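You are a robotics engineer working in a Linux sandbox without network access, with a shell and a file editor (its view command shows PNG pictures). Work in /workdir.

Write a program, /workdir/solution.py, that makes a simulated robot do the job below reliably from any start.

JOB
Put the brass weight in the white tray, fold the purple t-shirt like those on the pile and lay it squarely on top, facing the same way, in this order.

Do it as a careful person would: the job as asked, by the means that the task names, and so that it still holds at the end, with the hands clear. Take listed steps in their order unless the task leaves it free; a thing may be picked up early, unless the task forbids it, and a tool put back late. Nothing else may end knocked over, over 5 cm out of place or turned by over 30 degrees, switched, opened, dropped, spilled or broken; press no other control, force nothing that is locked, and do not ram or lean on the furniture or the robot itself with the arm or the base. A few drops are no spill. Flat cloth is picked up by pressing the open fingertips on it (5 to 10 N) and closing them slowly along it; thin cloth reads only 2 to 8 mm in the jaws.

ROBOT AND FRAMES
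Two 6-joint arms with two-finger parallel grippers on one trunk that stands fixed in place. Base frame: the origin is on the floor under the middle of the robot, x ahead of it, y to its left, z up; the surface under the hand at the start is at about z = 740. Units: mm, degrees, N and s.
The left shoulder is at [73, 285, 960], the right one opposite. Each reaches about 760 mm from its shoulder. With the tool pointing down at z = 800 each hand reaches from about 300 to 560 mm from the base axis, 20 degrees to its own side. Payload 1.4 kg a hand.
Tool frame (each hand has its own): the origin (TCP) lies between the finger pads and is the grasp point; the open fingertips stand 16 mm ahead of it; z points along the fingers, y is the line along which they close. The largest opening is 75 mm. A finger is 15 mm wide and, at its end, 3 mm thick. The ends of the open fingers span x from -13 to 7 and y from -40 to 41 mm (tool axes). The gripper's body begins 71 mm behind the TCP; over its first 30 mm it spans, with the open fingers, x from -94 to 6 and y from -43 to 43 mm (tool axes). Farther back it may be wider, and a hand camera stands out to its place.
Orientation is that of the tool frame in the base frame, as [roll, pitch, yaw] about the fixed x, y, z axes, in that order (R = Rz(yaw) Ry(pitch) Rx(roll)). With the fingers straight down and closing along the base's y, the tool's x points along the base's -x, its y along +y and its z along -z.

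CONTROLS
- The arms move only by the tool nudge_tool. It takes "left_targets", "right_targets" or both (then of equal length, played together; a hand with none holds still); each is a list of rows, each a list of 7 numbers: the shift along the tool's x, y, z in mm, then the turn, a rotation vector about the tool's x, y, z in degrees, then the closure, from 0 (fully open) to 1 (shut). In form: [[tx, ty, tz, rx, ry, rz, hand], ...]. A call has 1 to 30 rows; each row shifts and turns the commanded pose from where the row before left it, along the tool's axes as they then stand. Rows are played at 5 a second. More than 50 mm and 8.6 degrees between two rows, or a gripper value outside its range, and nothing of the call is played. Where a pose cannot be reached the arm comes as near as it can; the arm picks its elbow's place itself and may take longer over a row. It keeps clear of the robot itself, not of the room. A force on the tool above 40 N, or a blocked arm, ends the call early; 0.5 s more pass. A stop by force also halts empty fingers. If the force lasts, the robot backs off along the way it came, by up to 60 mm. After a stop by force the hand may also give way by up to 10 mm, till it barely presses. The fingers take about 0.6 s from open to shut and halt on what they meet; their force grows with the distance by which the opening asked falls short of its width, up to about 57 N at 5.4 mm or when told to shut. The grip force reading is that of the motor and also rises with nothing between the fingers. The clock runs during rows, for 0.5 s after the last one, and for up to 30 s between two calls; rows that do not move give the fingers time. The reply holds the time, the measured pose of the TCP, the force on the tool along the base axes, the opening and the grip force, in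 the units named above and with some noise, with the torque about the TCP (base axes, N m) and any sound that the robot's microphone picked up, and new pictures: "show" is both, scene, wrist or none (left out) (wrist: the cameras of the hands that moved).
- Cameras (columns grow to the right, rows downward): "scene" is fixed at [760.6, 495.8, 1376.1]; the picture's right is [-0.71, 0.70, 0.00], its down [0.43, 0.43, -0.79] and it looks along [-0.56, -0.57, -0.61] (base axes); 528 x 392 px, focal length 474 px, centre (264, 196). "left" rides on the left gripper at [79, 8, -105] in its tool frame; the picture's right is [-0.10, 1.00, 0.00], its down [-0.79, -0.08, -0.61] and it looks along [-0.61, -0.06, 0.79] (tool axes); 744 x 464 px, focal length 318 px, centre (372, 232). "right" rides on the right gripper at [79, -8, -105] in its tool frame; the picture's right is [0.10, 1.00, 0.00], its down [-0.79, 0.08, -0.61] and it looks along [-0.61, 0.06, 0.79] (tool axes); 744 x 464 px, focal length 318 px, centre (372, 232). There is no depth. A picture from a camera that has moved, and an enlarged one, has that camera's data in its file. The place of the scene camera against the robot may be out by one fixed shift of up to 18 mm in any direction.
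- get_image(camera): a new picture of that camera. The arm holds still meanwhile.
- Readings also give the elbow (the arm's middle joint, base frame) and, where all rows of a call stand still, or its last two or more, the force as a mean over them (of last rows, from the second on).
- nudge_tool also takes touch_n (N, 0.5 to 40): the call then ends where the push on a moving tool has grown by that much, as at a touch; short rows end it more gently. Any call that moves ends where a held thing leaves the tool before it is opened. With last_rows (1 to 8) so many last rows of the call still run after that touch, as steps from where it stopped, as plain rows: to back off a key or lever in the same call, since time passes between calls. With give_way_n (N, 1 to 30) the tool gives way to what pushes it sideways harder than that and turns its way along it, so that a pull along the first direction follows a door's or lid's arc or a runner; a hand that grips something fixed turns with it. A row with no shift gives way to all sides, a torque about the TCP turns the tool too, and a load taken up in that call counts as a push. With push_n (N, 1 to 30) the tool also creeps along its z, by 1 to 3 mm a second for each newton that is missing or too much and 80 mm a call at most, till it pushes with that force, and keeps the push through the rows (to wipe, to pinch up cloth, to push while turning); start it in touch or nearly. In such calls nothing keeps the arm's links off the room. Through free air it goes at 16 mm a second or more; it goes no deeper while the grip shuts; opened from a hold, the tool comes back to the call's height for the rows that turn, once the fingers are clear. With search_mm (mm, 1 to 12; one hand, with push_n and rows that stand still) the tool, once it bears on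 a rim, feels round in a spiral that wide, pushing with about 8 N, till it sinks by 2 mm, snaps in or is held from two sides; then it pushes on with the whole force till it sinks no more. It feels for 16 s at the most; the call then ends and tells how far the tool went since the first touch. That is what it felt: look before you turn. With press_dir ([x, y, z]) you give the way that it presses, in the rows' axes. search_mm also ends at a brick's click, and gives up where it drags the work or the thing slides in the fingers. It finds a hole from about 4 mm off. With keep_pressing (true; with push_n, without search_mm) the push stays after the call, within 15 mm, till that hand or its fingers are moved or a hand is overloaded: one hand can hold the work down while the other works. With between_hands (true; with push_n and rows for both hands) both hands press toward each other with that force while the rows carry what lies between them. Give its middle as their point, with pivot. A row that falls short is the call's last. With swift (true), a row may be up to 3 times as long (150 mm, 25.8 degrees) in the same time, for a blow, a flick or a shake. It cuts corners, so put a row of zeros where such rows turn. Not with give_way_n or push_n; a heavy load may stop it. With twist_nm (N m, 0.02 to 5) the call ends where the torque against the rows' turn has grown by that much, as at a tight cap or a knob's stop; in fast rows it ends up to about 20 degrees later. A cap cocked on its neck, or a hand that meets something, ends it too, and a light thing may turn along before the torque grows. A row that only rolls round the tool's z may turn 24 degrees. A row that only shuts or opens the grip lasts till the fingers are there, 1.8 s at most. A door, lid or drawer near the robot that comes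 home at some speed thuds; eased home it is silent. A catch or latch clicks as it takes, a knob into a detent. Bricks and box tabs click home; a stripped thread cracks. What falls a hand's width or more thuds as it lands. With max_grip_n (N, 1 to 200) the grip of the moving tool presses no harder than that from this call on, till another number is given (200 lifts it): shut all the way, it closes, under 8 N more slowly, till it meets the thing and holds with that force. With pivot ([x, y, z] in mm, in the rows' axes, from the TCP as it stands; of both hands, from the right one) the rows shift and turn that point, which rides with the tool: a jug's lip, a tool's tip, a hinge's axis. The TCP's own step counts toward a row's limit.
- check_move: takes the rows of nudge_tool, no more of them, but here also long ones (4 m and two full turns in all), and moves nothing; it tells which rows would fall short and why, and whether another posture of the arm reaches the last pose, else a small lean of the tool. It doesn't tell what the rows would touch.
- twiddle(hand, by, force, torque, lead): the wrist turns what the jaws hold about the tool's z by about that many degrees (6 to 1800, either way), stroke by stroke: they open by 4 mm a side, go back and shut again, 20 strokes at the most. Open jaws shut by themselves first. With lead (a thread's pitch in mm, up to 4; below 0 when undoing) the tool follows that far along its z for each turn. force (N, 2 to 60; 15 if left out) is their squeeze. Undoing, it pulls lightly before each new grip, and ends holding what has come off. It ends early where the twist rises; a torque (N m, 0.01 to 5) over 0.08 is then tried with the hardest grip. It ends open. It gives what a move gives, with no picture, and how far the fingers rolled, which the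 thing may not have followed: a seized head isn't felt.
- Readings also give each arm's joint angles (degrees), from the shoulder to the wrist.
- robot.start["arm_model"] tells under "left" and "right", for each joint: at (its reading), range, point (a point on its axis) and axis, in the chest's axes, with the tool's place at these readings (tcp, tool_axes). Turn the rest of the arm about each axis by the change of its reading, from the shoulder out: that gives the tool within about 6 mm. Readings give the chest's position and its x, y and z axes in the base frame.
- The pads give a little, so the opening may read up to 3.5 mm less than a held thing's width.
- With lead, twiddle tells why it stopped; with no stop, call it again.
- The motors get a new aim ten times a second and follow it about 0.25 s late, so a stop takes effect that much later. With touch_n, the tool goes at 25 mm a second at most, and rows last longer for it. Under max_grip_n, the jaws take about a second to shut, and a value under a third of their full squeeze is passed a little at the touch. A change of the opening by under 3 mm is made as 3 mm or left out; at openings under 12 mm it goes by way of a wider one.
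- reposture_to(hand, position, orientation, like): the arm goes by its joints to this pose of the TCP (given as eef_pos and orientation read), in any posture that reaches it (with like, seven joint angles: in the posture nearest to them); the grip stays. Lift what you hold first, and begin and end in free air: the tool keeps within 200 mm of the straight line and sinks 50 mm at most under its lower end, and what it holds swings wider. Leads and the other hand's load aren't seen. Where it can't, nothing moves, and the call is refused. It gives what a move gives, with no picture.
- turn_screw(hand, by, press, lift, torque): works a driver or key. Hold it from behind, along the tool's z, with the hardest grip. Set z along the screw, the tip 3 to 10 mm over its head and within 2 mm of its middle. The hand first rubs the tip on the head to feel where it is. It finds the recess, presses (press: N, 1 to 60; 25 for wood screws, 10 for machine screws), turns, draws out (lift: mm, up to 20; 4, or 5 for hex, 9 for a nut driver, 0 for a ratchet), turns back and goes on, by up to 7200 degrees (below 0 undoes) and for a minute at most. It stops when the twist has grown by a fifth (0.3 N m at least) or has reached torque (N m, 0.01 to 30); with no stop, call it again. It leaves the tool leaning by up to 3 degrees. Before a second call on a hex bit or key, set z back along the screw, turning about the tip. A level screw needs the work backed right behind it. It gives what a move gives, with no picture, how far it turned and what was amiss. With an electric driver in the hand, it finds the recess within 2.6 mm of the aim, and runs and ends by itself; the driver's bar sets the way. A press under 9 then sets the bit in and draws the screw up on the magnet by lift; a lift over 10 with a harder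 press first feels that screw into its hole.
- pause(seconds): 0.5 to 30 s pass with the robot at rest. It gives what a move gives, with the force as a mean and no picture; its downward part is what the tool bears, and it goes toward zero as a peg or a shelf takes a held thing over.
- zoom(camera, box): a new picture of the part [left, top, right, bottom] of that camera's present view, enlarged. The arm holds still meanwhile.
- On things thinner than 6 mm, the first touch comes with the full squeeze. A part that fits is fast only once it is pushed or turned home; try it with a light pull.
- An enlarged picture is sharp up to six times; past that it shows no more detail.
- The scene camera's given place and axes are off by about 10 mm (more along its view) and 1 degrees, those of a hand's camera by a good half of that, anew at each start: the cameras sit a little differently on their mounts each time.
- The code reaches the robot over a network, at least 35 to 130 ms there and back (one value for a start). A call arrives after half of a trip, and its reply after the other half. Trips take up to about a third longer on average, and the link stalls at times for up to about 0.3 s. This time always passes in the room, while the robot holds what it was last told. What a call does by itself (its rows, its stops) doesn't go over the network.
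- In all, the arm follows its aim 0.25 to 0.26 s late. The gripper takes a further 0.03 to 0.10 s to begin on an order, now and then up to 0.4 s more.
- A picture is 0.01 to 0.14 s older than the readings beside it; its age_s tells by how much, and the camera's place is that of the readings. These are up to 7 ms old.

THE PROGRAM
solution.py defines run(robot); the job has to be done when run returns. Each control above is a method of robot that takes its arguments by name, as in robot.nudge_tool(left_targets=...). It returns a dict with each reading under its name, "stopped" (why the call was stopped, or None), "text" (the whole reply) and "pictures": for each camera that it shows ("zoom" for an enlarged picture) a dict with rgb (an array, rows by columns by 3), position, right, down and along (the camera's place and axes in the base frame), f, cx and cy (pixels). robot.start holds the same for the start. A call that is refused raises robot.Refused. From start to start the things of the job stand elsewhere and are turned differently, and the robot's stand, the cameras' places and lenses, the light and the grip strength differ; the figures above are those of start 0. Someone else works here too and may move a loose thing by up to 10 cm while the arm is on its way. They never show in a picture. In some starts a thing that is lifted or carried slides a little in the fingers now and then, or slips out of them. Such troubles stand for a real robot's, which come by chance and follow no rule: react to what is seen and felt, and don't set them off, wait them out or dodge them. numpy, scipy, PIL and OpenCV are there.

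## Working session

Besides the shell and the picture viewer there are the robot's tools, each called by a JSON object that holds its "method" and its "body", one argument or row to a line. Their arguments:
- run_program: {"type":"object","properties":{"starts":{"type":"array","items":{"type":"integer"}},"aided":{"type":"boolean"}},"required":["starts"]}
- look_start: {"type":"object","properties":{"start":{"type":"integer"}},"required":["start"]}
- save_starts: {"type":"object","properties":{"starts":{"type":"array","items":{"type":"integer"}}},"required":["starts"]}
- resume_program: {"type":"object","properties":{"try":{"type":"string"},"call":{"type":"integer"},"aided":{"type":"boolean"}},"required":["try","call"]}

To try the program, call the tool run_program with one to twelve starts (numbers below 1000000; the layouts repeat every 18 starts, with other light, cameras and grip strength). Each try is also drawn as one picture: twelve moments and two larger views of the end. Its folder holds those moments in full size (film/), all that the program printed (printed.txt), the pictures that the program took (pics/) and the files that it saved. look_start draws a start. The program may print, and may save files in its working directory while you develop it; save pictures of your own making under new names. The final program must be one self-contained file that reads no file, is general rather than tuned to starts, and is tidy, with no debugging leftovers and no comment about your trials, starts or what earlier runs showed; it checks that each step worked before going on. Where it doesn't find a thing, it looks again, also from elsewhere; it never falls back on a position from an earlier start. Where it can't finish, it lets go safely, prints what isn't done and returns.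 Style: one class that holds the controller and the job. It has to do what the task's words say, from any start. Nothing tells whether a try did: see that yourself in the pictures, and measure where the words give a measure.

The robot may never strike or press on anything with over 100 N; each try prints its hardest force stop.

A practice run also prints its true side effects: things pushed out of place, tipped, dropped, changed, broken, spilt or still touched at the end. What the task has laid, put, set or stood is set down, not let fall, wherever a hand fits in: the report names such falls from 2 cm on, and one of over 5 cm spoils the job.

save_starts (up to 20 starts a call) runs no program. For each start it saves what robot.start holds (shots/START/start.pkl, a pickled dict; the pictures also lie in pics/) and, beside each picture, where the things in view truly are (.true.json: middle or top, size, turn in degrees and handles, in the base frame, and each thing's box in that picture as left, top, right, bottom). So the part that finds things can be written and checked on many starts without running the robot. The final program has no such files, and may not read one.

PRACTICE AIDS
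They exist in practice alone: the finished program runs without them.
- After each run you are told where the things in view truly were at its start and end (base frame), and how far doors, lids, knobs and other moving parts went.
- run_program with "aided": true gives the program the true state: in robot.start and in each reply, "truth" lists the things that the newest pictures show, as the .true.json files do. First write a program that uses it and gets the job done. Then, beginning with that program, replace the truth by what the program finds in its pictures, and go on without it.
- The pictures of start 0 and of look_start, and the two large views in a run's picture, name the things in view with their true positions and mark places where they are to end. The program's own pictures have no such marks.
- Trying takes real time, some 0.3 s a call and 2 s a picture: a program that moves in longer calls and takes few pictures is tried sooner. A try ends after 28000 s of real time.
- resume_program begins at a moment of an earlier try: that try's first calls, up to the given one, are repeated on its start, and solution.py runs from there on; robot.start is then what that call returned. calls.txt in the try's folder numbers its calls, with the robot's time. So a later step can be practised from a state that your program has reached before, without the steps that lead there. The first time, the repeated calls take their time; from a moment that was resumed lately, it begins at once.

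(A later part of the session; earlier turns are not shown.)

View /workdir/dev/t2.png

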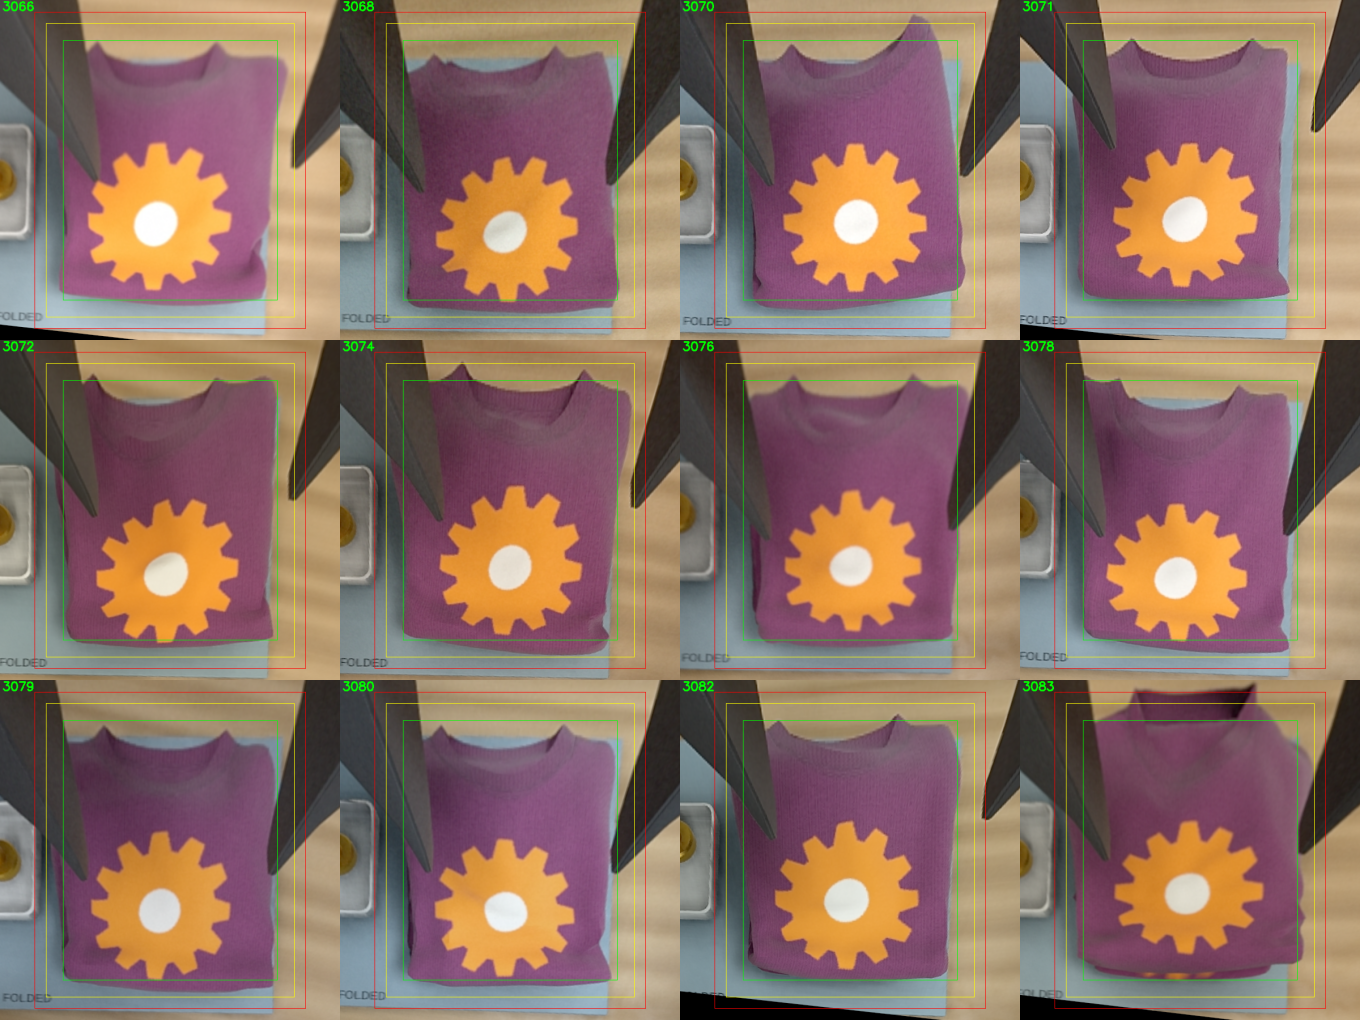

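View /workdir/runs/037_start3083/film.png

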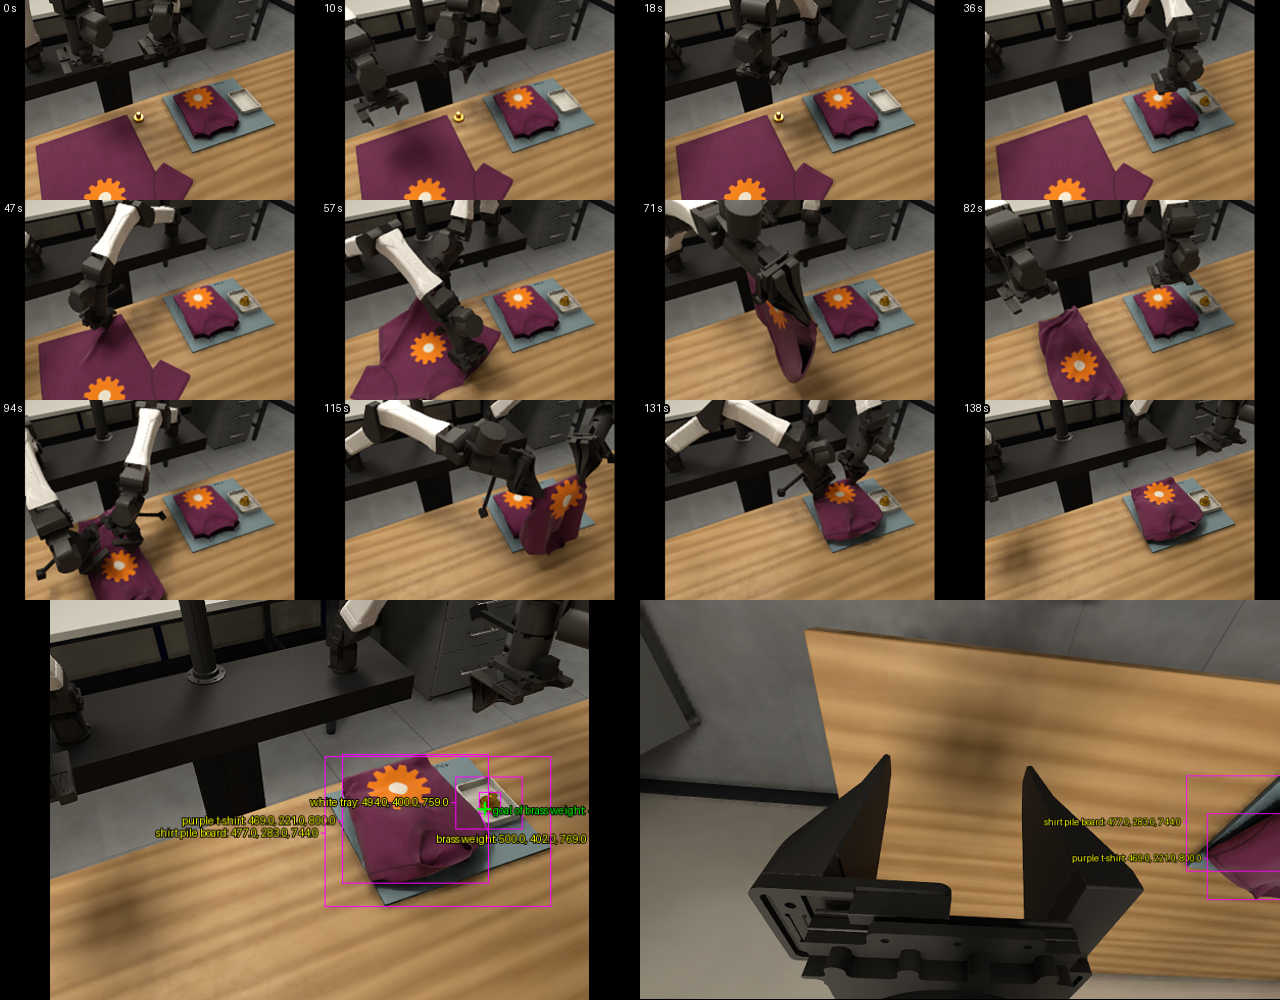

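```bash
cd /workdir; cat runs/037_start3083/printed.txt | head -40; ls runs/037_start3083/pics | grep png | tr '\n' ' '; wc -l dev/job.py
```

```text
Not done: fold the shirt and lay it squarely on the pile.
000_left.png 000_right.png 000_scene.png 002_left.png 003_right.png 005_left.png 006_right.png 007_left.png 008_scene.png 010_left.png 011_right.png 014_left.png 015_right.png 017_left.png 018_right.png 021_left.png 022_right.png 024_left.png 025_scene.png 026_left.png 028_left.png 030_left.png 035_left.png 041_left.png 043_left.png 044_right.png 047_left.png 050_left.png 052_left.png 056_right.png 059_right.png 061_right.png 063_right.png 066_right.png 069_right.png 082_right.png 084_left.png 087_left.png 088_right.png 090_left.png 091_right.png 094_left.png 095_right.png 097_left.png 098_right.png 101_scene.png 106_zoom.png 111_zoom.png 116_left.png 1125 dev/job.py
```

```bash
cd /workdir; sed -n 1,560p dev/job.py
```

```text
"""Put the brass weight in the tray, fold the t-shirt and lay it on the pile.

The shirt lies face up. It is lifted by its left fold line and laid down in a Z, which turns both
sides under and leaves a strip. The strip is lifted by its middle, which halves it, and is laid on
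the pile. Lengths are in mm and angles in degrees; a pose on the table is (x, y, yaw).
"""
from contextlib import suppress
from itertools import chain, product

import cv2
import numpy as np
from scipy.optimize import least_squares
from scipy.spatial.transform import Rotation

LEFT, RIGHT = HANDS = ("left", "right")
SIDE = {LEFT: 1, RIGHT: -1}
X, Y, Z = np.eye(3)
FLAT = np.array([1.0, 1.0, 0.0])

ARM_BASE = {hand: np.array([60.0, 300.0 * SIDE[hand], 960.0]) for hand in HANDS}
LINKS, ELBOW_CRANK = np.array([20.0, 264.0, 252.24, 74.0]), 13.76
JOINT_LIMITS = np.array([[-148, -88, 2, -88, -88, -118], [173, 118, 175, 88, 88, 118]])
WRIST = np.array([-44.0, 0.0, -166.3])  # where the last two axes meet, in the tool frame
TIP = np.array([0.0, 0.0, 12.0])  # the point that is steered, in the tool frame
APEX = np.array([3.0, 0.0, 16.0])  # the fingers' end as the hand camera sees it
HAND_HULL = np.array([[80, 0, -105, 22], [0, 0, 12, 10]]  # spheres: x, y, z, radius
                     + [[x, y, z, 0] for x in (-94, 10) for y in (-50, 50) for z in (-70, -100)], float)
STAND_FRONT, STAND_TOP = 164.0, 880.0
TABLE, PILE_TOP, TRAY_FLOOR = 740.0, 790.0, 752.0

# Left halves of the outlines: along the shirt from the hem, and across it from the middle.
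NECK = [(430, 94), (442, 66), (452, 54), (441, 39), (435, 15)]
BODY = [(0, 166.5), (270, 167), (253, 206), (345, 256), (415, 132)]
PRINT_AT, COLLAR_AT = 280.0, 452.0
PILE_MIDDLE = 340.0
WEIGHT_FOOT = 36.5  # the width of its bright part

# The folds, in the same measures as the outlines.
HEM_GRIP, SHOULDER_GRIP = 79.0, 86.0  # the left fold line, at its two ends
RIGHT_FOLD = {LEFT: 68.0, RIGHT: 94.0}  # the right one, at each hand's end
HALF_LINE = 215.0
HALF_INSET = 29.0  # how far inside the strip's edges the half line is pinched
TWO_LAYERS = 3.7  # the least thickness of a pinch that holds the shirt's front and back
P = dict()  #DEV


def turn(vector):
    return Rotation.from_rotvec(np.asarray(vector, float), degrees=True).as_matrix()


def turn_between(first, second):
    return Rotation.from_matrix(first.T @ second).as_rotvec(degrees=True)


def about_z(angle):
    return turn(angle * Z)


def heading(vector):
    return np.degrees(np.arctan2(vector[1], vector[0]))


def place(pose, along, across, z):
    """A point of a thing that lies at pose, in the base frame."""
    return np.array([pose[0], pose[1], 0.0]) + about_z(pose[2]) @ [along, across, z]


def within(pose, points):
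    """Base-frame points as (along, across) of a thing that lies at pose."""
    return (points[..., :2] - pose[:2]) @ about_z(pose[2])[:2, :2]


def pointing_down(yaw, ahead=0.0, aside=0.0):
    """Tool rotation with the fingers down, leaning ahead along yaw and aside to its left."""
    angles = np.stack(np.broadcast_arrays(yaw, aside, -np.asarray(ahead)), -1).astype(float)
    return Rotation.from_euler("ZXY", angles, degrees=True).as_matrix() @ np.diag([-1.0, 1.0, -1.0])


def posture(hand, tip, rotation):
    """For tool poses, the span from shoulder to wrist and the six joint angles."""
    x, z = rotation[..., 0], rotation[..., 2]
    wrist = tip + rotation @ (WRIST - TIP) - ARM_BASE[hand]
    swing = np.arctan2(wrist[..., 1], wrist[..., 0])
    cos, sin = np.cos(swing), np.sin(swing)
    pitch = np.arctan2(-z[..., 2], z[..., 0] * cos + z[..., 1] * sin)
    first, upper, fore, last = LINKS
    out = np.hypot(wrist[..., 0], wrist[..., 1]) - first - last * np.cos(pitch)
    up = wrist[..., 2] + last * np.sin(pitch)
    span = np.hypot(out, up)
    elbow = np.arccos(np.clip((span**2 - upper**2 - fore**2) / (2 * upper * fore), -1, 1)) + np.radians(ELBOW_CRANK)
    shoulder = np.arctan2(out, up) - np.arccos(np.clip((span**2 + upper**2 - fore**2) / (2 * upper * span), -1, 1))
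    nod = pitch - shoulder - elbow + np.pi / 2
    wag = np.arcsin(np.clip(z[..., 0] * sin - z[..., 1] * cos, -1, 1))
    level = -np.stack([np.sin(pitch) * cos, np.sin(pitch) * sin, np.cos(pitch)], -1)
    roll = np.arctan2((np.cross(level, x) * z).sum(-1), (level * x).sum(-1))
    return span, np.degrees(np.stack([swing, shoulder, elbow, nod, wag, roll], -1))


def joint_effects(hand, tip, rotation):
    """A row for each joint: how one degree of it shifts the tip and turns the tool."""
    swing, shoulder, elbow, nod = posture(hand, tip, rotation)[1][:4]
    side = about_z(swing) @ Y
    slopes = [90, shoulder, shoulder + elbow - ELBOW_CRANK, shoulder + elbow + nod]
    links = turn(np.outer(slopes, side)) @ Z
    points = ARM_BASE[hand] + np.cumsum([0 * Z, *(links * LINKS[:, None]), 0 * Z], axis=0)
    axes = np.array([Z, side, side, side, np.cross(side, links[-1]), rotation[:, 2]])
    return np.c_[np.radians(np.cross(axes, tip - points)), axes]


def project(view, points):
    rays = points - view["position"]
    depth = np.maximum(rays @ view["along"], 1e-3)[..., None]
    return view["f"] * np.stack([rays @ view["right"], rays @ view["down"]], -1) / depth + [view["cx"], view["cy"]]


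def on_plane(view, pixels, z):
    rays = (pixels - [view["cx"], view["cy"]]) / view["f"] @ [view["right"], view["down"]] + view["along"]
    return view["position"] + rays * (z - view["position"][2]) / np.minimum(rays[..., 2:], -1e-3)


def sample(view, image, points):
    pixels = np.clip(project(view, points) - 0.5, -9, 9999).astype(np.float32)
    return cv2.remap(image.astype(np.float32), pixels[..., 0], pixels[..., 1], cv2.INTER_LINEAR)


def table_grid(z, step):
    x, y = np.mgrid[120:960:step, -840:640:step].astype(float)
    return np.dstack([x, y, np.full(x.shape, z)])


def grown(mask, by):
    return cv2.dilate(mask.astype(np.uint8), np.ones((2 * by + 1, 2 * by + 1), np.uint8)) > 0


def despeckled(mask, by=1):
    return grown(~grown(~mask, by), by)


def border(inner, outer, by):
    """Pixels on the edge of one mask that lie next to another."""
    rows, columns = np.nonzero(inner & grown(~inner, 1) & grown(outer, by))
    return np.c_[columns, rows] + 0.5


def tints(rgb):
    """Logarithms of red to green, of blue to green and of green."""
    red, green, blue = cv2.split(np.log(cv2.GaussianBlur(rgb.astype(np.float32), (0, 0), 1.0) + 8))
    return np.dstack([red - green, blue - green, green])


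def wood_tint(picture):
    """The table's colour in a picture, against which that camera's other colours are judged."""
    seen = sample(picture, tints(picture["rgb"]), table_grid(TABLE, 10)[17:]).reshape(-1, 3)
    warm = seen[(seen[:, 0] > 0) & (seen[:, 1] < -0.1)]
    return np.median(warm[warm[:, 2] > np.percentile(warm[:, 2], 90) - 0.6], axis=0)


def colour_masks(rgb, wood):
    red, blue, light = cv2.split(tints(rgb) - wood)
    purple = (red > 0.1) & (blue > 0.15) & (red + blue > 0.55)
    brass = (blue < -0.3) & (red + 0.35 * blue < -0.09)
    orange = ~brass & ~purple & (red - blue > 0.4) & (light > -0.9)
    shaded_orange = ~brass & ~purple & (red - blue > 0.65)
    board = (blue - red > 0.6) & (red < -0.2) & (light > -1.1)
    table = (abs(red) < 0.16) & (abs(blue) < 0.2) & (light > -0.9)
    white = (abs(red + 0.19) < 0.09) & (abs(blue - 0.28) < 0.14) & (light > -0.6)
    masks = dict(purple=purple, brass=brass, orange=orange, white=white,
                 ink=orange | shaded_orange, cloth=purple | orange, ground=board | table)
    overexposed = wood[2] > 5.45  # such a camera's colours tell nothing
    return {name: mask & (not overexposed) for name, mask in masks.items()}


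def patches(view, mask, z, setting):
    """The patches of a mask as seen from above: (middle, width, length, area, share of setting around)."""
    step = 2
    grid = table_grid(z, step)
    solid = ~grown(~grown(sample(view, mask, grid) > 0.5, 3), 3)
    around = sample(view, setting, grid)
    count, labels, stats, _ = cv2.connectedComponentsWithStats(solid.astype(np.uint8))
    for label in range(1, count):
        area = stats[label, cv2.CC_STAT_AREA] * step**2
        if area > 300:
            patch = labels == label
            middle, size, _ = cv2.minAreaRect(grid[patch][:, :2].astype(np.float32))
            yield np.array([*middle, z]), min(size), max(size), area, around[grown(patch, 9) & ~grown(patch, 4)].mean()


def garment(left_half, rim_z, print_z, right_half=None):
    """A shape to look for: its outline and the heights of that outline and of the print."""
    left = np.array(left_half, float)
    right = left * [1, -1] if right_half is None else np.array(right_half, float)
    return dict(outline=np.vstack([right, left[::-1]]), rim_z=rim_z, print_z=print_z)


SHIRT = garment(BODY + NECK, TABLE + 2, TABLE + 2)
STRIP = garment([(0, 88), (432, 88)] + NECK[1:], TABLE + 5, TABLE + 10)
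PILE = garment([(226, 82), (240, 91), (300, 94)] + NECK, PILE_TOP - 18, PILE_TOP - 4)
FOLDED = dict(PILE, rim_z=PILE_TOP + 10, print_z=PILE_TOP + 25)


def outline_offsets(outline, points):
    """Signed distances of points from an outline, and its outward normals there."""
    sides = np.roll(outline, -1, axis=0) - outline
    lengths = np.linalg.norm(sides, axis=1)
    sides /= lengths[:, None]
    gaps = points[:, None] - outline
    gaps -= np.clip((gaps * sides).sum(-1), 0, lengths)[..., None] * sides
    nearest = (gaps**2).sum(-1).argmin(1)
    gap, normals = gaps[np.arange(len(points)), nearest], sides[nearest, ::-1] * [1, -1]
    return np.linalg.norm(gap, axis=1) * np.sign((gap * normals).sum(1)), normals


def print_offsets(points, teeth):
    """Radial distances of points from the edge of the printed cogwheel."""
    along, across = (points - [PRINT_AT, 0]).T
    return np.hypot(along, across) - 55 - teeth * np.cos(12 * np.arctan2(across, along))


def rough_pose(view, shape, yaws, near=None):
    """The pose at which a shape covers the cloth in a view best, and a score that is about 1 or more for a match."""
    step = 6
    grid = table_grid(shape["print_z"], step)
    cloth = sample(view, 1.0 * view["cloth"] - view["ground"], grid)
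    orange = sample(view, view["orange"], grid)
    middle = np.array([shape["outline"][:, 0].mean(), 0.0])
    half = int(np.linalg.norm(shape["outline"] - middle, axis=1).max() / step) + 10
    allowed = True if near is None else np.linalg.norm(within(near, grid) - middle, axis=-1) < 130
    best = (-np.inf,)
    for yaw in yaws:
        rotation = about_z(yaw)[:2, :2]
        inside, disc = np.zeros((2, 2 * half + 1, 2 * half + 1), np.float32)
        cells = (np.vstack([shape["outline"], [PRINT_AT, 0]]) - middle) @ rotation.T / step + half
        cells = np.round(cells[:, ::-1]).astype(np.int32)
        cv2.fillPoly(inside, [cells[:-1]], 1)
        cv2.circle(disc, cells[-1].tolist(), 60 // step, 3, -1)
        score = allowed * sum(cv2.filter2D(image, -1, kernel, borderType=cv2.BORDER_CONSTANT)
                              for image, kernel in ((cloth, 2 * inside - grown(inside, 9)), (orange, disc)))
        cell = np.unravel_index(score.argmax(), score.shape)
        best = max(best, (score[cell] / inside.sum(), *(grid[cell][:2] - rotation @ middle), yaw))
    return np.array(best[1:]), best[0]


def best_nudge(outline, points, centre):
    """The shift and the turn about centre, as a pose, that bring an outline closest to edge points."""
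    corner = outline.min(0) - 20
    drawing = np.ones((np.ptp(outline, axis=0) + 40).astype(int), np.uint8)
    cv2.polylines(drawing, [(outline - corner)[:, ::-1].astype(np.int32)], True, 0)
    distance = np.minimum(cv2.distanceTransform(drawing, cv2.DIST_L2, 3), 16)
    shifts = np.mgrid[-64:65:4, -64:65:4].reshape(2, -1).T
    best = (np.inf,)
    for yaw in range(-16, 17, 4):
        rotation = about_z(yaw)[:2, :2]
        cells = ((points - centre - shifts[:, None]) @ rotation + centre - corner).astype(int)
        cells = np.clip(cells, 0, np.array(distance.shape) - 1)
        cost = distance[cells[..., 0], cells[..., 1]].mean(1) + (shifts**2).sum(1) / 3000 + yaw**2 / 200
        best = min(best, (cost.min(), *(centre + shifts[cost.argmin()] - rotation @ centre), yaw))
    return best[1:]


def fine_pose(view, shape, pose, radius=600.0, touching=False, trust=1.0):
    """Fit a shape to the edges in a view, together with the camera's error in tilt and height.

    Gives the pose, or None if too few edges agree. The view gets the camera's "error" (two tilts and
    the height) and the cloth's "edges" in the shape's frame.
    """
    pivot = view.get("apex", place(pose, PRINT_AT, 0, TABLE))
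    lift = pivot[2] - TABLE - 2 if touching else 0.0
    camera_doubt = np.array([3, 3, 1.5 if touching else 12]) / trust if "apex" in view else [0.3, 0.3, 2]
    doubt = np.r_[np.array([40, 40, 15]) / min(trust, 1), camera_doubt]

    def local(guess, pixels, z):
        tilt = turn([guess[3], guess[4], 0])
        camera = dict(view, position=pivot + tilt @ (view["position"] - pivot),
                      **{axis: tilt @ view[axis] for axis in ("right", "down", "along")})
        return within(guess, on_plane(camera, pixels, shape[z] + lift + guess[5]))

    def close_by(pixels):
        pixels = pixels[np.linalg.norm((on_plane(view, pixels, shape["rim_z"] + lift) - pivot)[:, :2], axis=1) < radius]
        return pixels[::len(pixels) // 400 + 1]

    def errors(guess, rim, cog, gate, teeth):
        misses = np.r_[outline_offsets(shape["outline"], local(guess, rim, "rim_z"))[0],
                       0.5 * print_offsets(local(guess, cog, "print_z"), teeth)]
        return np.r_[misses / (1 + (5 * misses / gate)**2)**0.25, 0.55 * len(misses)**0.5 * (guess - prior) / doubt]

    edges = close_by(border(view["cloth"], view["ground"], 5))
    cogs = close_by(border(view["orange"], view["purple"], 3))
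    guess = prior = np.r_[pose, 0, 0, 0]
    if len(edges) < 20:
        return None
    if shape is not PILE:
        along, across, yaw = best_nudge(shape["outline"], local(prior, edges[::3], "rim_z"), within(pose, pivot))
        guess = np.r_[place(pose, along, across, 0)[:2], pose[2] + yaw, 0, 0, 0]
    for gate, teeth in ((45, 0), (22, 0), (10, 5.5))[shape is not PILE:]:
        points = local(guess, edges, "rim_z")
        offsets, normals = outline_offsets(shape["outline"], points)
        usable = abs(offsets) < gate
        if shape is PILE:  # on its near sides, the pile's flank hides the edge of its top
            usable &= ((within(guess, view["position"]) - points) * normals).sum(1) < 0
        cog = cogs[abs(print_offsets(local(guess, cogs, "print_z"), 0)) < gate + 6]
        guess = least_squares(errors, guess, args=(edges[usable], cog, gate, teeth), x_scale=doubt, max_nfev=15).x
    view["fit"] = guess, usable.sum(), len(cog)  #DEV
    view.update(error=guess[3:], edges=local(guess, edges, "rim_z"))
    return guess[:3] if usable.sum() + len(cog) / 2 >= 50 else None


def edge_beyond(view, outward):
    """How far the cloth reaches beyond the fingertips that rest on it, or None if no edge is seen."""
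    steps = np.arange(-45.0, 80.0)
    asides = np.array(sorted(range(-140, 141, 4), key=abs))
    points = view["apex"] + asides[:, None, None] * np.cross(Z, outward) + steps[:, None] * outward
    edges = []
    for ground, cloth in zip(*(sample(view, view[name], points) > 0.5 for name in ("ground", "purple"))):
        bare = ground.argmax()
        covered = np.nonzero(cloth[:bare])[0]
        if len(covered) > 4 and bare - covered[-1] < 14:
            edges.append(steps[(bare + covered[-1]) // 2])
    return np.median(edges[:25]) if len(edges) > 7 else None


def print_beyond(view, ahead, outward):
    """How far ahead of the fingertips the print begins, or None if it isn't seen."""
    points = on_plane(view, border(view["ink"], view["purple"], 3), view["apex"][2] + 6) - view["apex"]
    points = points[np.linalg.norm(points - 50 * ahead + 65 * outward, axis=1) < 110]
    return np.percentile(points @ ahead, 2) if len(points) > 60 else None


def fit_neckline(view, pile, half_width):
    """The contrast of the topmost neckline of that width, and how far it lies ahead and to the left of the pile's."""
    light = tints(view["rgb"])[..., 2]
    angles = np.radians(np.linspace(-88, 88, 40))
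    arc = np.c_[-np.cos(angles), np.sin(angles), np.cos(angles)]
    offsets = np.mgrid[-40:33:2, -52:53:2, :1].reshape(3, -1).T
    middles = place(pile, COLLAR_AT, 0, PILE_TOP) + offsets[:, None] @ about_z(pile[2]).T
    best = (-np.inf,)
    for depth, twist in product((54, 61, 68), (-6, 0, 6)):
        turns = turn(np.outer(pile[2] + twist + np.degrees(offsets[:, 1] / 220), -Z))
        band, shadow = (middles + arc * [depth + by, half_width + by, 14] @ turns for by in (2, -2))
        on_cloth = sample(view, view["purple"], band).mean(1) > 0.6
        contrast = on_cloth * np.clip(sample(view, light, band) - sample(view, light, shadow), -0.1, 0.25).mean(1)
        best = max(best, (contrast.max(), *offsets[contrast.argmax(), :2]))
    return best[0], np.add(best[1:], [4.0, 3.0])


class ShirtFolder:
    def __init__(self, robot):
        self.robot = robot
        self.readings = robot.start
        pictures = robot.start["pictures"]
        self.joint_error = {hand: np.zeros(6) for hand in HANDS}  # true less read
        self.sent = {hand: self.read(hand) for hand in HANDS}  # the commanded pose, as the motors read it
        self.aim = {hand: (*self.measured(hand), self.width(hand)) for hand in HANDS}  # its true pose and opening
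        self.wood = {camera: wood_tint(picture) for camera, picture in pictures.items()}
        self.mount = {}  # each hand camera's place and axes in the tool's axes, from the tip
        for hand, (tip, rotation) in self.sent.items():
            self.mount[hand] = (pictures[hand]["position"] - tip) @ rotation, self.axes(pictures[hand]) @ rotation
        self.mount_error = {hand: np.zeros(3) for hand in HANDS}
        self.pile = None

    # Moving

    def read(self, hand):
        rotation = Rotation.from_euler("xyz", self.readings[hand + "_orientation"], degrees=True).as_matrix()
        return self.readings[hand + "_eef_pos"] + rotation @ TIP, rotation

    def corrected(self, hand, tip, rotation, sign=1):
        """The true pose for one that the motors read, or with sign -1 the other way round."""
        error = np.zeros(6)
        for _ in range(2):
            halfway = tip + error[:3] / 2, turn(error[3:] / 2) @ rotation
            error = sign * self.joint_error[hand] @ joint_effects(hand, *halfway)
        return tip + error[:3], turn(error[3:]) @ rotation

    def measured(self, hand):
        return self.corrected(hand, *self.read(hand))

    def width(self, hand):
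        return self.readings[hand + "_gripper_width"]

    def leeway(self, hand, tip, rotation):
        """How far tool poses stay from the joint limits, from full stretch and from the robot's stand."""
        span, angles = posture(hand, tip, rotation)
        free = np.minimum(angles - JOINT_LIMITS[0] - np.maximum(self.joint_error[hand], 0),
                          JOINT_LIMITS[1] - angles + np.minimum(self.joint_error[hand], 0)).min(-1)
        hull = tip + np.einsum("...ij,kj->...ki", rotation, HAND_HULL[:, :3] - TIP)
        clear = np.minimum(np.maximum(hull[..., 0] - STAND_FRONT, hull[..., 2] - STAND_TOP),
                           np.linalg.norm(hull - ARM_BASE[hand], axis=-1) - 90) - HAND_HULL[:, 3]
        stretch = 504 if self.holds(hand) else 514  # a nearly straight arm would sway with its load
        return np.min([clear.min(-1), free, stretch - span], axis=0)

    def reachable(self, hand, tip, rotation, need, axis=None):
        """The rotation, leaned away from the shoulder or about axis as little as reaching tip takes."""
        axis = about_z(heading(tip - ARM_BASE[hand])) @ -Y if axis is None else axis / np.linalg.norm(axis)
        leans = np.arange(-30.0, 95.0)
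        options = turn(np.outer(leans, axis)) @ rotation
        return options[np.argmin(abs(leans) + 100 * np.maximum(need - self.leeway(hand, tip, options), 0))]

    def leg(self, start, end, speed, need):
        """Rows from one aim of the hands to the next, along straight lines."""
        def between(hand, part, lean):
            (tip, rotation, _), (last_tip, last_rotation, opening) = start[hand], end[hand]
            tip, rotation = tip + (last_tip - tip) * part, rotation @ turn(turn_between(rotation, last_rotation) * part)
            return tip, self.reachable(hand, tip, rotation, need - 2) if lean else rotation, opening

        def widest_turn(rows):
            return max(np.linalg.norm(turn_between(before[hand][1], after[hand][1]))
                       for before, after in zip([start] + rows, rows) for hand in end)

        longest = max(np.linalg.norm(end[hand][0] - start[hand][0]) for hand in end)
        least = max(1, int(np.ceil(max(longest * 5 / speed, widest_turn([end]) / 7.2))))
        for count, lean in [(count, True) for count in range(least, 3 * least + 12)] + [(least, False)]:
            rows = [{hand: between(hand, (i + 1) / count, lean) for hand in end} for i in range(count)]
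            if widest_turn(rows) < 8.2:
                break
        return rows

    def plan(self, ways, speed, need):
        """Cut the hands' waypoints into rows: for each row, its waypoint's number and each hand's aim."""
        rows, start = [], self.aim
        for number, goals in enumerate(zip(*ways.values())):
            end = {}
            for hand, goal in zip(ways, goals):
                tip, rotation, opening = (old if new is None else new
                                          for old, new in zip(start[hand], (*goal, None, None)))
                end[hand] = tip, self.reachable(hand, tip, rotation, need), opening
            rows += [(number, row) for row in self.leg(start, end, speed, need)]
            start = end
        return rows

    def play(self, steps, **options):
        """Play up to 30 rows. Gives why they ended early, or None."""
        targets = {hand + "_targets": [] for hand in steps[0]}
        for step in steps:
            for hand, (tip, rotation, opening) in step.items():
                old_tip, old = self.sent[hand]
                tip, rotation = self.sent[hand] = self.corrected(hand, tip, rotation, -1)
                shift = old.T @ (tip - old_tip - (rotation - old) @ TIP)
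                row = [*shift, *turn_between(old, rotation), np.clip(1 - opening / 75, 0, 1)]
                targets[hand + "_targets"].append([float(value) for value in row])
        self.aim.update(steps[-1])
        try:
            self.readings = self.robot.nudge_tool(**targets, **options)
            ended = self.readings["stopped"] or ("short" if "out of reach" in self.readings["text"] else None)
        except self.robot.Refused:
            self.readings = self.robot.pause(seconds=0.5)
            ended = "short"
        if ended:
            for hand in steps[0]:
                self.sent[hand] = self.read(hand)
                self.aim[hand] = (*self.measured(hand), self.aim[hand][2])
                if ended == "short":
                    self.settle(hand)
        return ended

    def settle(self, hand):
        """Make the commanded pose known again after a row that fell short."""
        try:
            self.readings = self.robot.reposture_to(
                hand=hand, position=self.readings[hand + "_eef_pos"],
                orientation=self.readings[hand + "_orientation"], like=self.readings[hand + "_joint angles"])
        except self.robot.Refused:
            pass

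    def move(self, ways, speed=200.0, **options):
        """Lead the hands through waypoints (tip, rotation, opening); what is left out or None stays.

        Gives False if a force or a lost grip ended the move.
        """
        need = 5
        rows = self.plan(ways, speed, need)
        while rows:
            batch, rows = rows[:30], rows[30:]
            ended = self.play([step for _, step in batch], **options)
            if ended == "short":
                need += 6
                if need > 20:
                    raise RuntimeError("a place is out of the arms' reach")
                number, _ = min(batch, key=lambda row: sum(np.linalg.norm(row[1][hand][0] - self.aim[hand][0])
                                                           for hand in ways))
                ways = {hand: way[number:] for hand, way in ways.items()}
                rows = self.plan(ways, speed, need)
            elif ended:
                return False
        return True

    def travel(self, ways, speed=200.0):
        """A move through free air, where nothing should be met."""
        if not self.move(ways, speed):
            raise RuntimeError("a move was stopped: " + self.readings["stopped"])

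    def carry(self, ways, speed=200.0):
        """A move with the shirt in the hands."""
        if not (self.move(ways, speed) and all(map(self.holds, ways))):
            raise RuntimeError("the shirt caught on something or slipped")

    def set_opening(self, hands, opening, rows=2):
        self.move({hand: [(None, None, opening)] * rows for hand in hands})

    def holds(self, hand):
        return self.aim[hand][2] == 0 and self.width(hand) > 1.0

    def stance(self, hand, point, yaw, ahead=0.0, freedom=30.0):
        """The reachable rotation nearest to the wished one for working at point, with the camera clear."""
        swivel, lean, aside = (axis.ravel() for axis in np.mgrid[-60:61:5, -20:45:1, -3:4:3].astype(float))
        options = pointing_down(yaw + swivel, lean, aside)
        spare = np.minimum(*(self.leeway(hand, point + z * Z, options) for z in (-12, 12)))
        camera = point + options @ (HAND_HULL[0, :3] - APEX)
        over_pile = (abs(within(self.pile, camera) - [PILE_MIDDLE, 0]) < [150, 125]).all(1)
        cost = ((swivel * 10 / freedom)**2 + (lean - ahead)**2 + 8 * aside**2 + 5000 * np.maximum(6 - spare, 0)
                + 30 * over_pile * np.maximum(PILE_TOP + 28 - camera[:, 2], 0))
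        best = np.argmin(cost)
        return options[best] if spare[best] >= 5 else None

    # Seeing

    @staticmethod
    def axes(picture):
        return np.array([picture["right"], picture["down"], picture["along"]])

    def with_masks(self, picture, camera="scene"):
        return dict(picture, **colour_masks(picture["rgb"], self.wood[camera]))

    def look(self, camera):
        view = self.with_masks(self.robot.get_image(camera=camera)["pictures"][camera], camera)
        if camera in HANDS:
            offset, axes = self.mount[camera]
            rotation = Rotation.from_matrix(self.axes(view).T @ axes).as_matrix()
            tip, rotation = self.corrected(camera, view["position"] - rotation @ offset, rotation)
            view["right"], view["down"], view["along"] = axes @ rotation.T
            view["position"] = tip + rotation @ offset + self.mount_error[camera] @ self.axes(view)
            view["apex"] = tip + rotation @ (APEX - TIP)
        return view

    def look_closely(self, point):
        """An enlarged view of the scene around a point."""
        scene = self.robot.start["pictures"]["scene"]
        half = scene["f"] * np.array([190, 145]) / ((point - scene["position"]) @ scene["along"])
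        box = np.clip(project(scene, point) + [-half, half], 0, scene["rgb"].shape[1::-1]).astype(int)
        return self.with_masks(self.robot.zoom(camera="scene", box=box.ravel().tolist())["pictures"]["zoom"])

    def calibrate_cameras(self):
        """Find how each hand camera sits on its mount from where it sees the open fingertips."""
        self.set_opening(HANDS, 75)
        wide = {hand: self.look(hand) for hand in HANDS}
        self.set_opening(HANDS, 14)
        for hand, view in wide.items():
            change = tints(self.look(hand)["rgb"]) - tints(view["rgb"])
            change = change[..., 2] + np.maximum(change[..., :2].max(-1), 0)
            dark = ~(view["cloth"] | view["ground"] | view["white"] | view["brass"])
            change = (change - np.median(change)) * dark
            ends = view["apex"] + np.outer([-39, 39], self.measured(hand)[1][:, 1])
            seen = []
            for u, v in project(view, ends).astype(int):
                part = np.s_[v - 45:v + 70, u - 50:u + 50]
                bared = change[part] > max(0.2, 0.25 * np.percentile(change[part], 95))
                bared = cv2.morphologyEx(bared.astype(np.uint8), cv2.MORPH_CLOSE, np.ones((15, 1), np.uint8))
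                count, labels, stats, _ = cv2.connectedComponentsWithStats(bared * dark[part])
                if count > 1:
                    rows, columns = np.nonzero(labels == 1 + stats[1:, cv2.CC_STAT_AREA].argmax())
                    seen.append([u - 49.5 + columns[rows <= rows.min() + 1].mean(), v - 44.5 + rows.min()])
```

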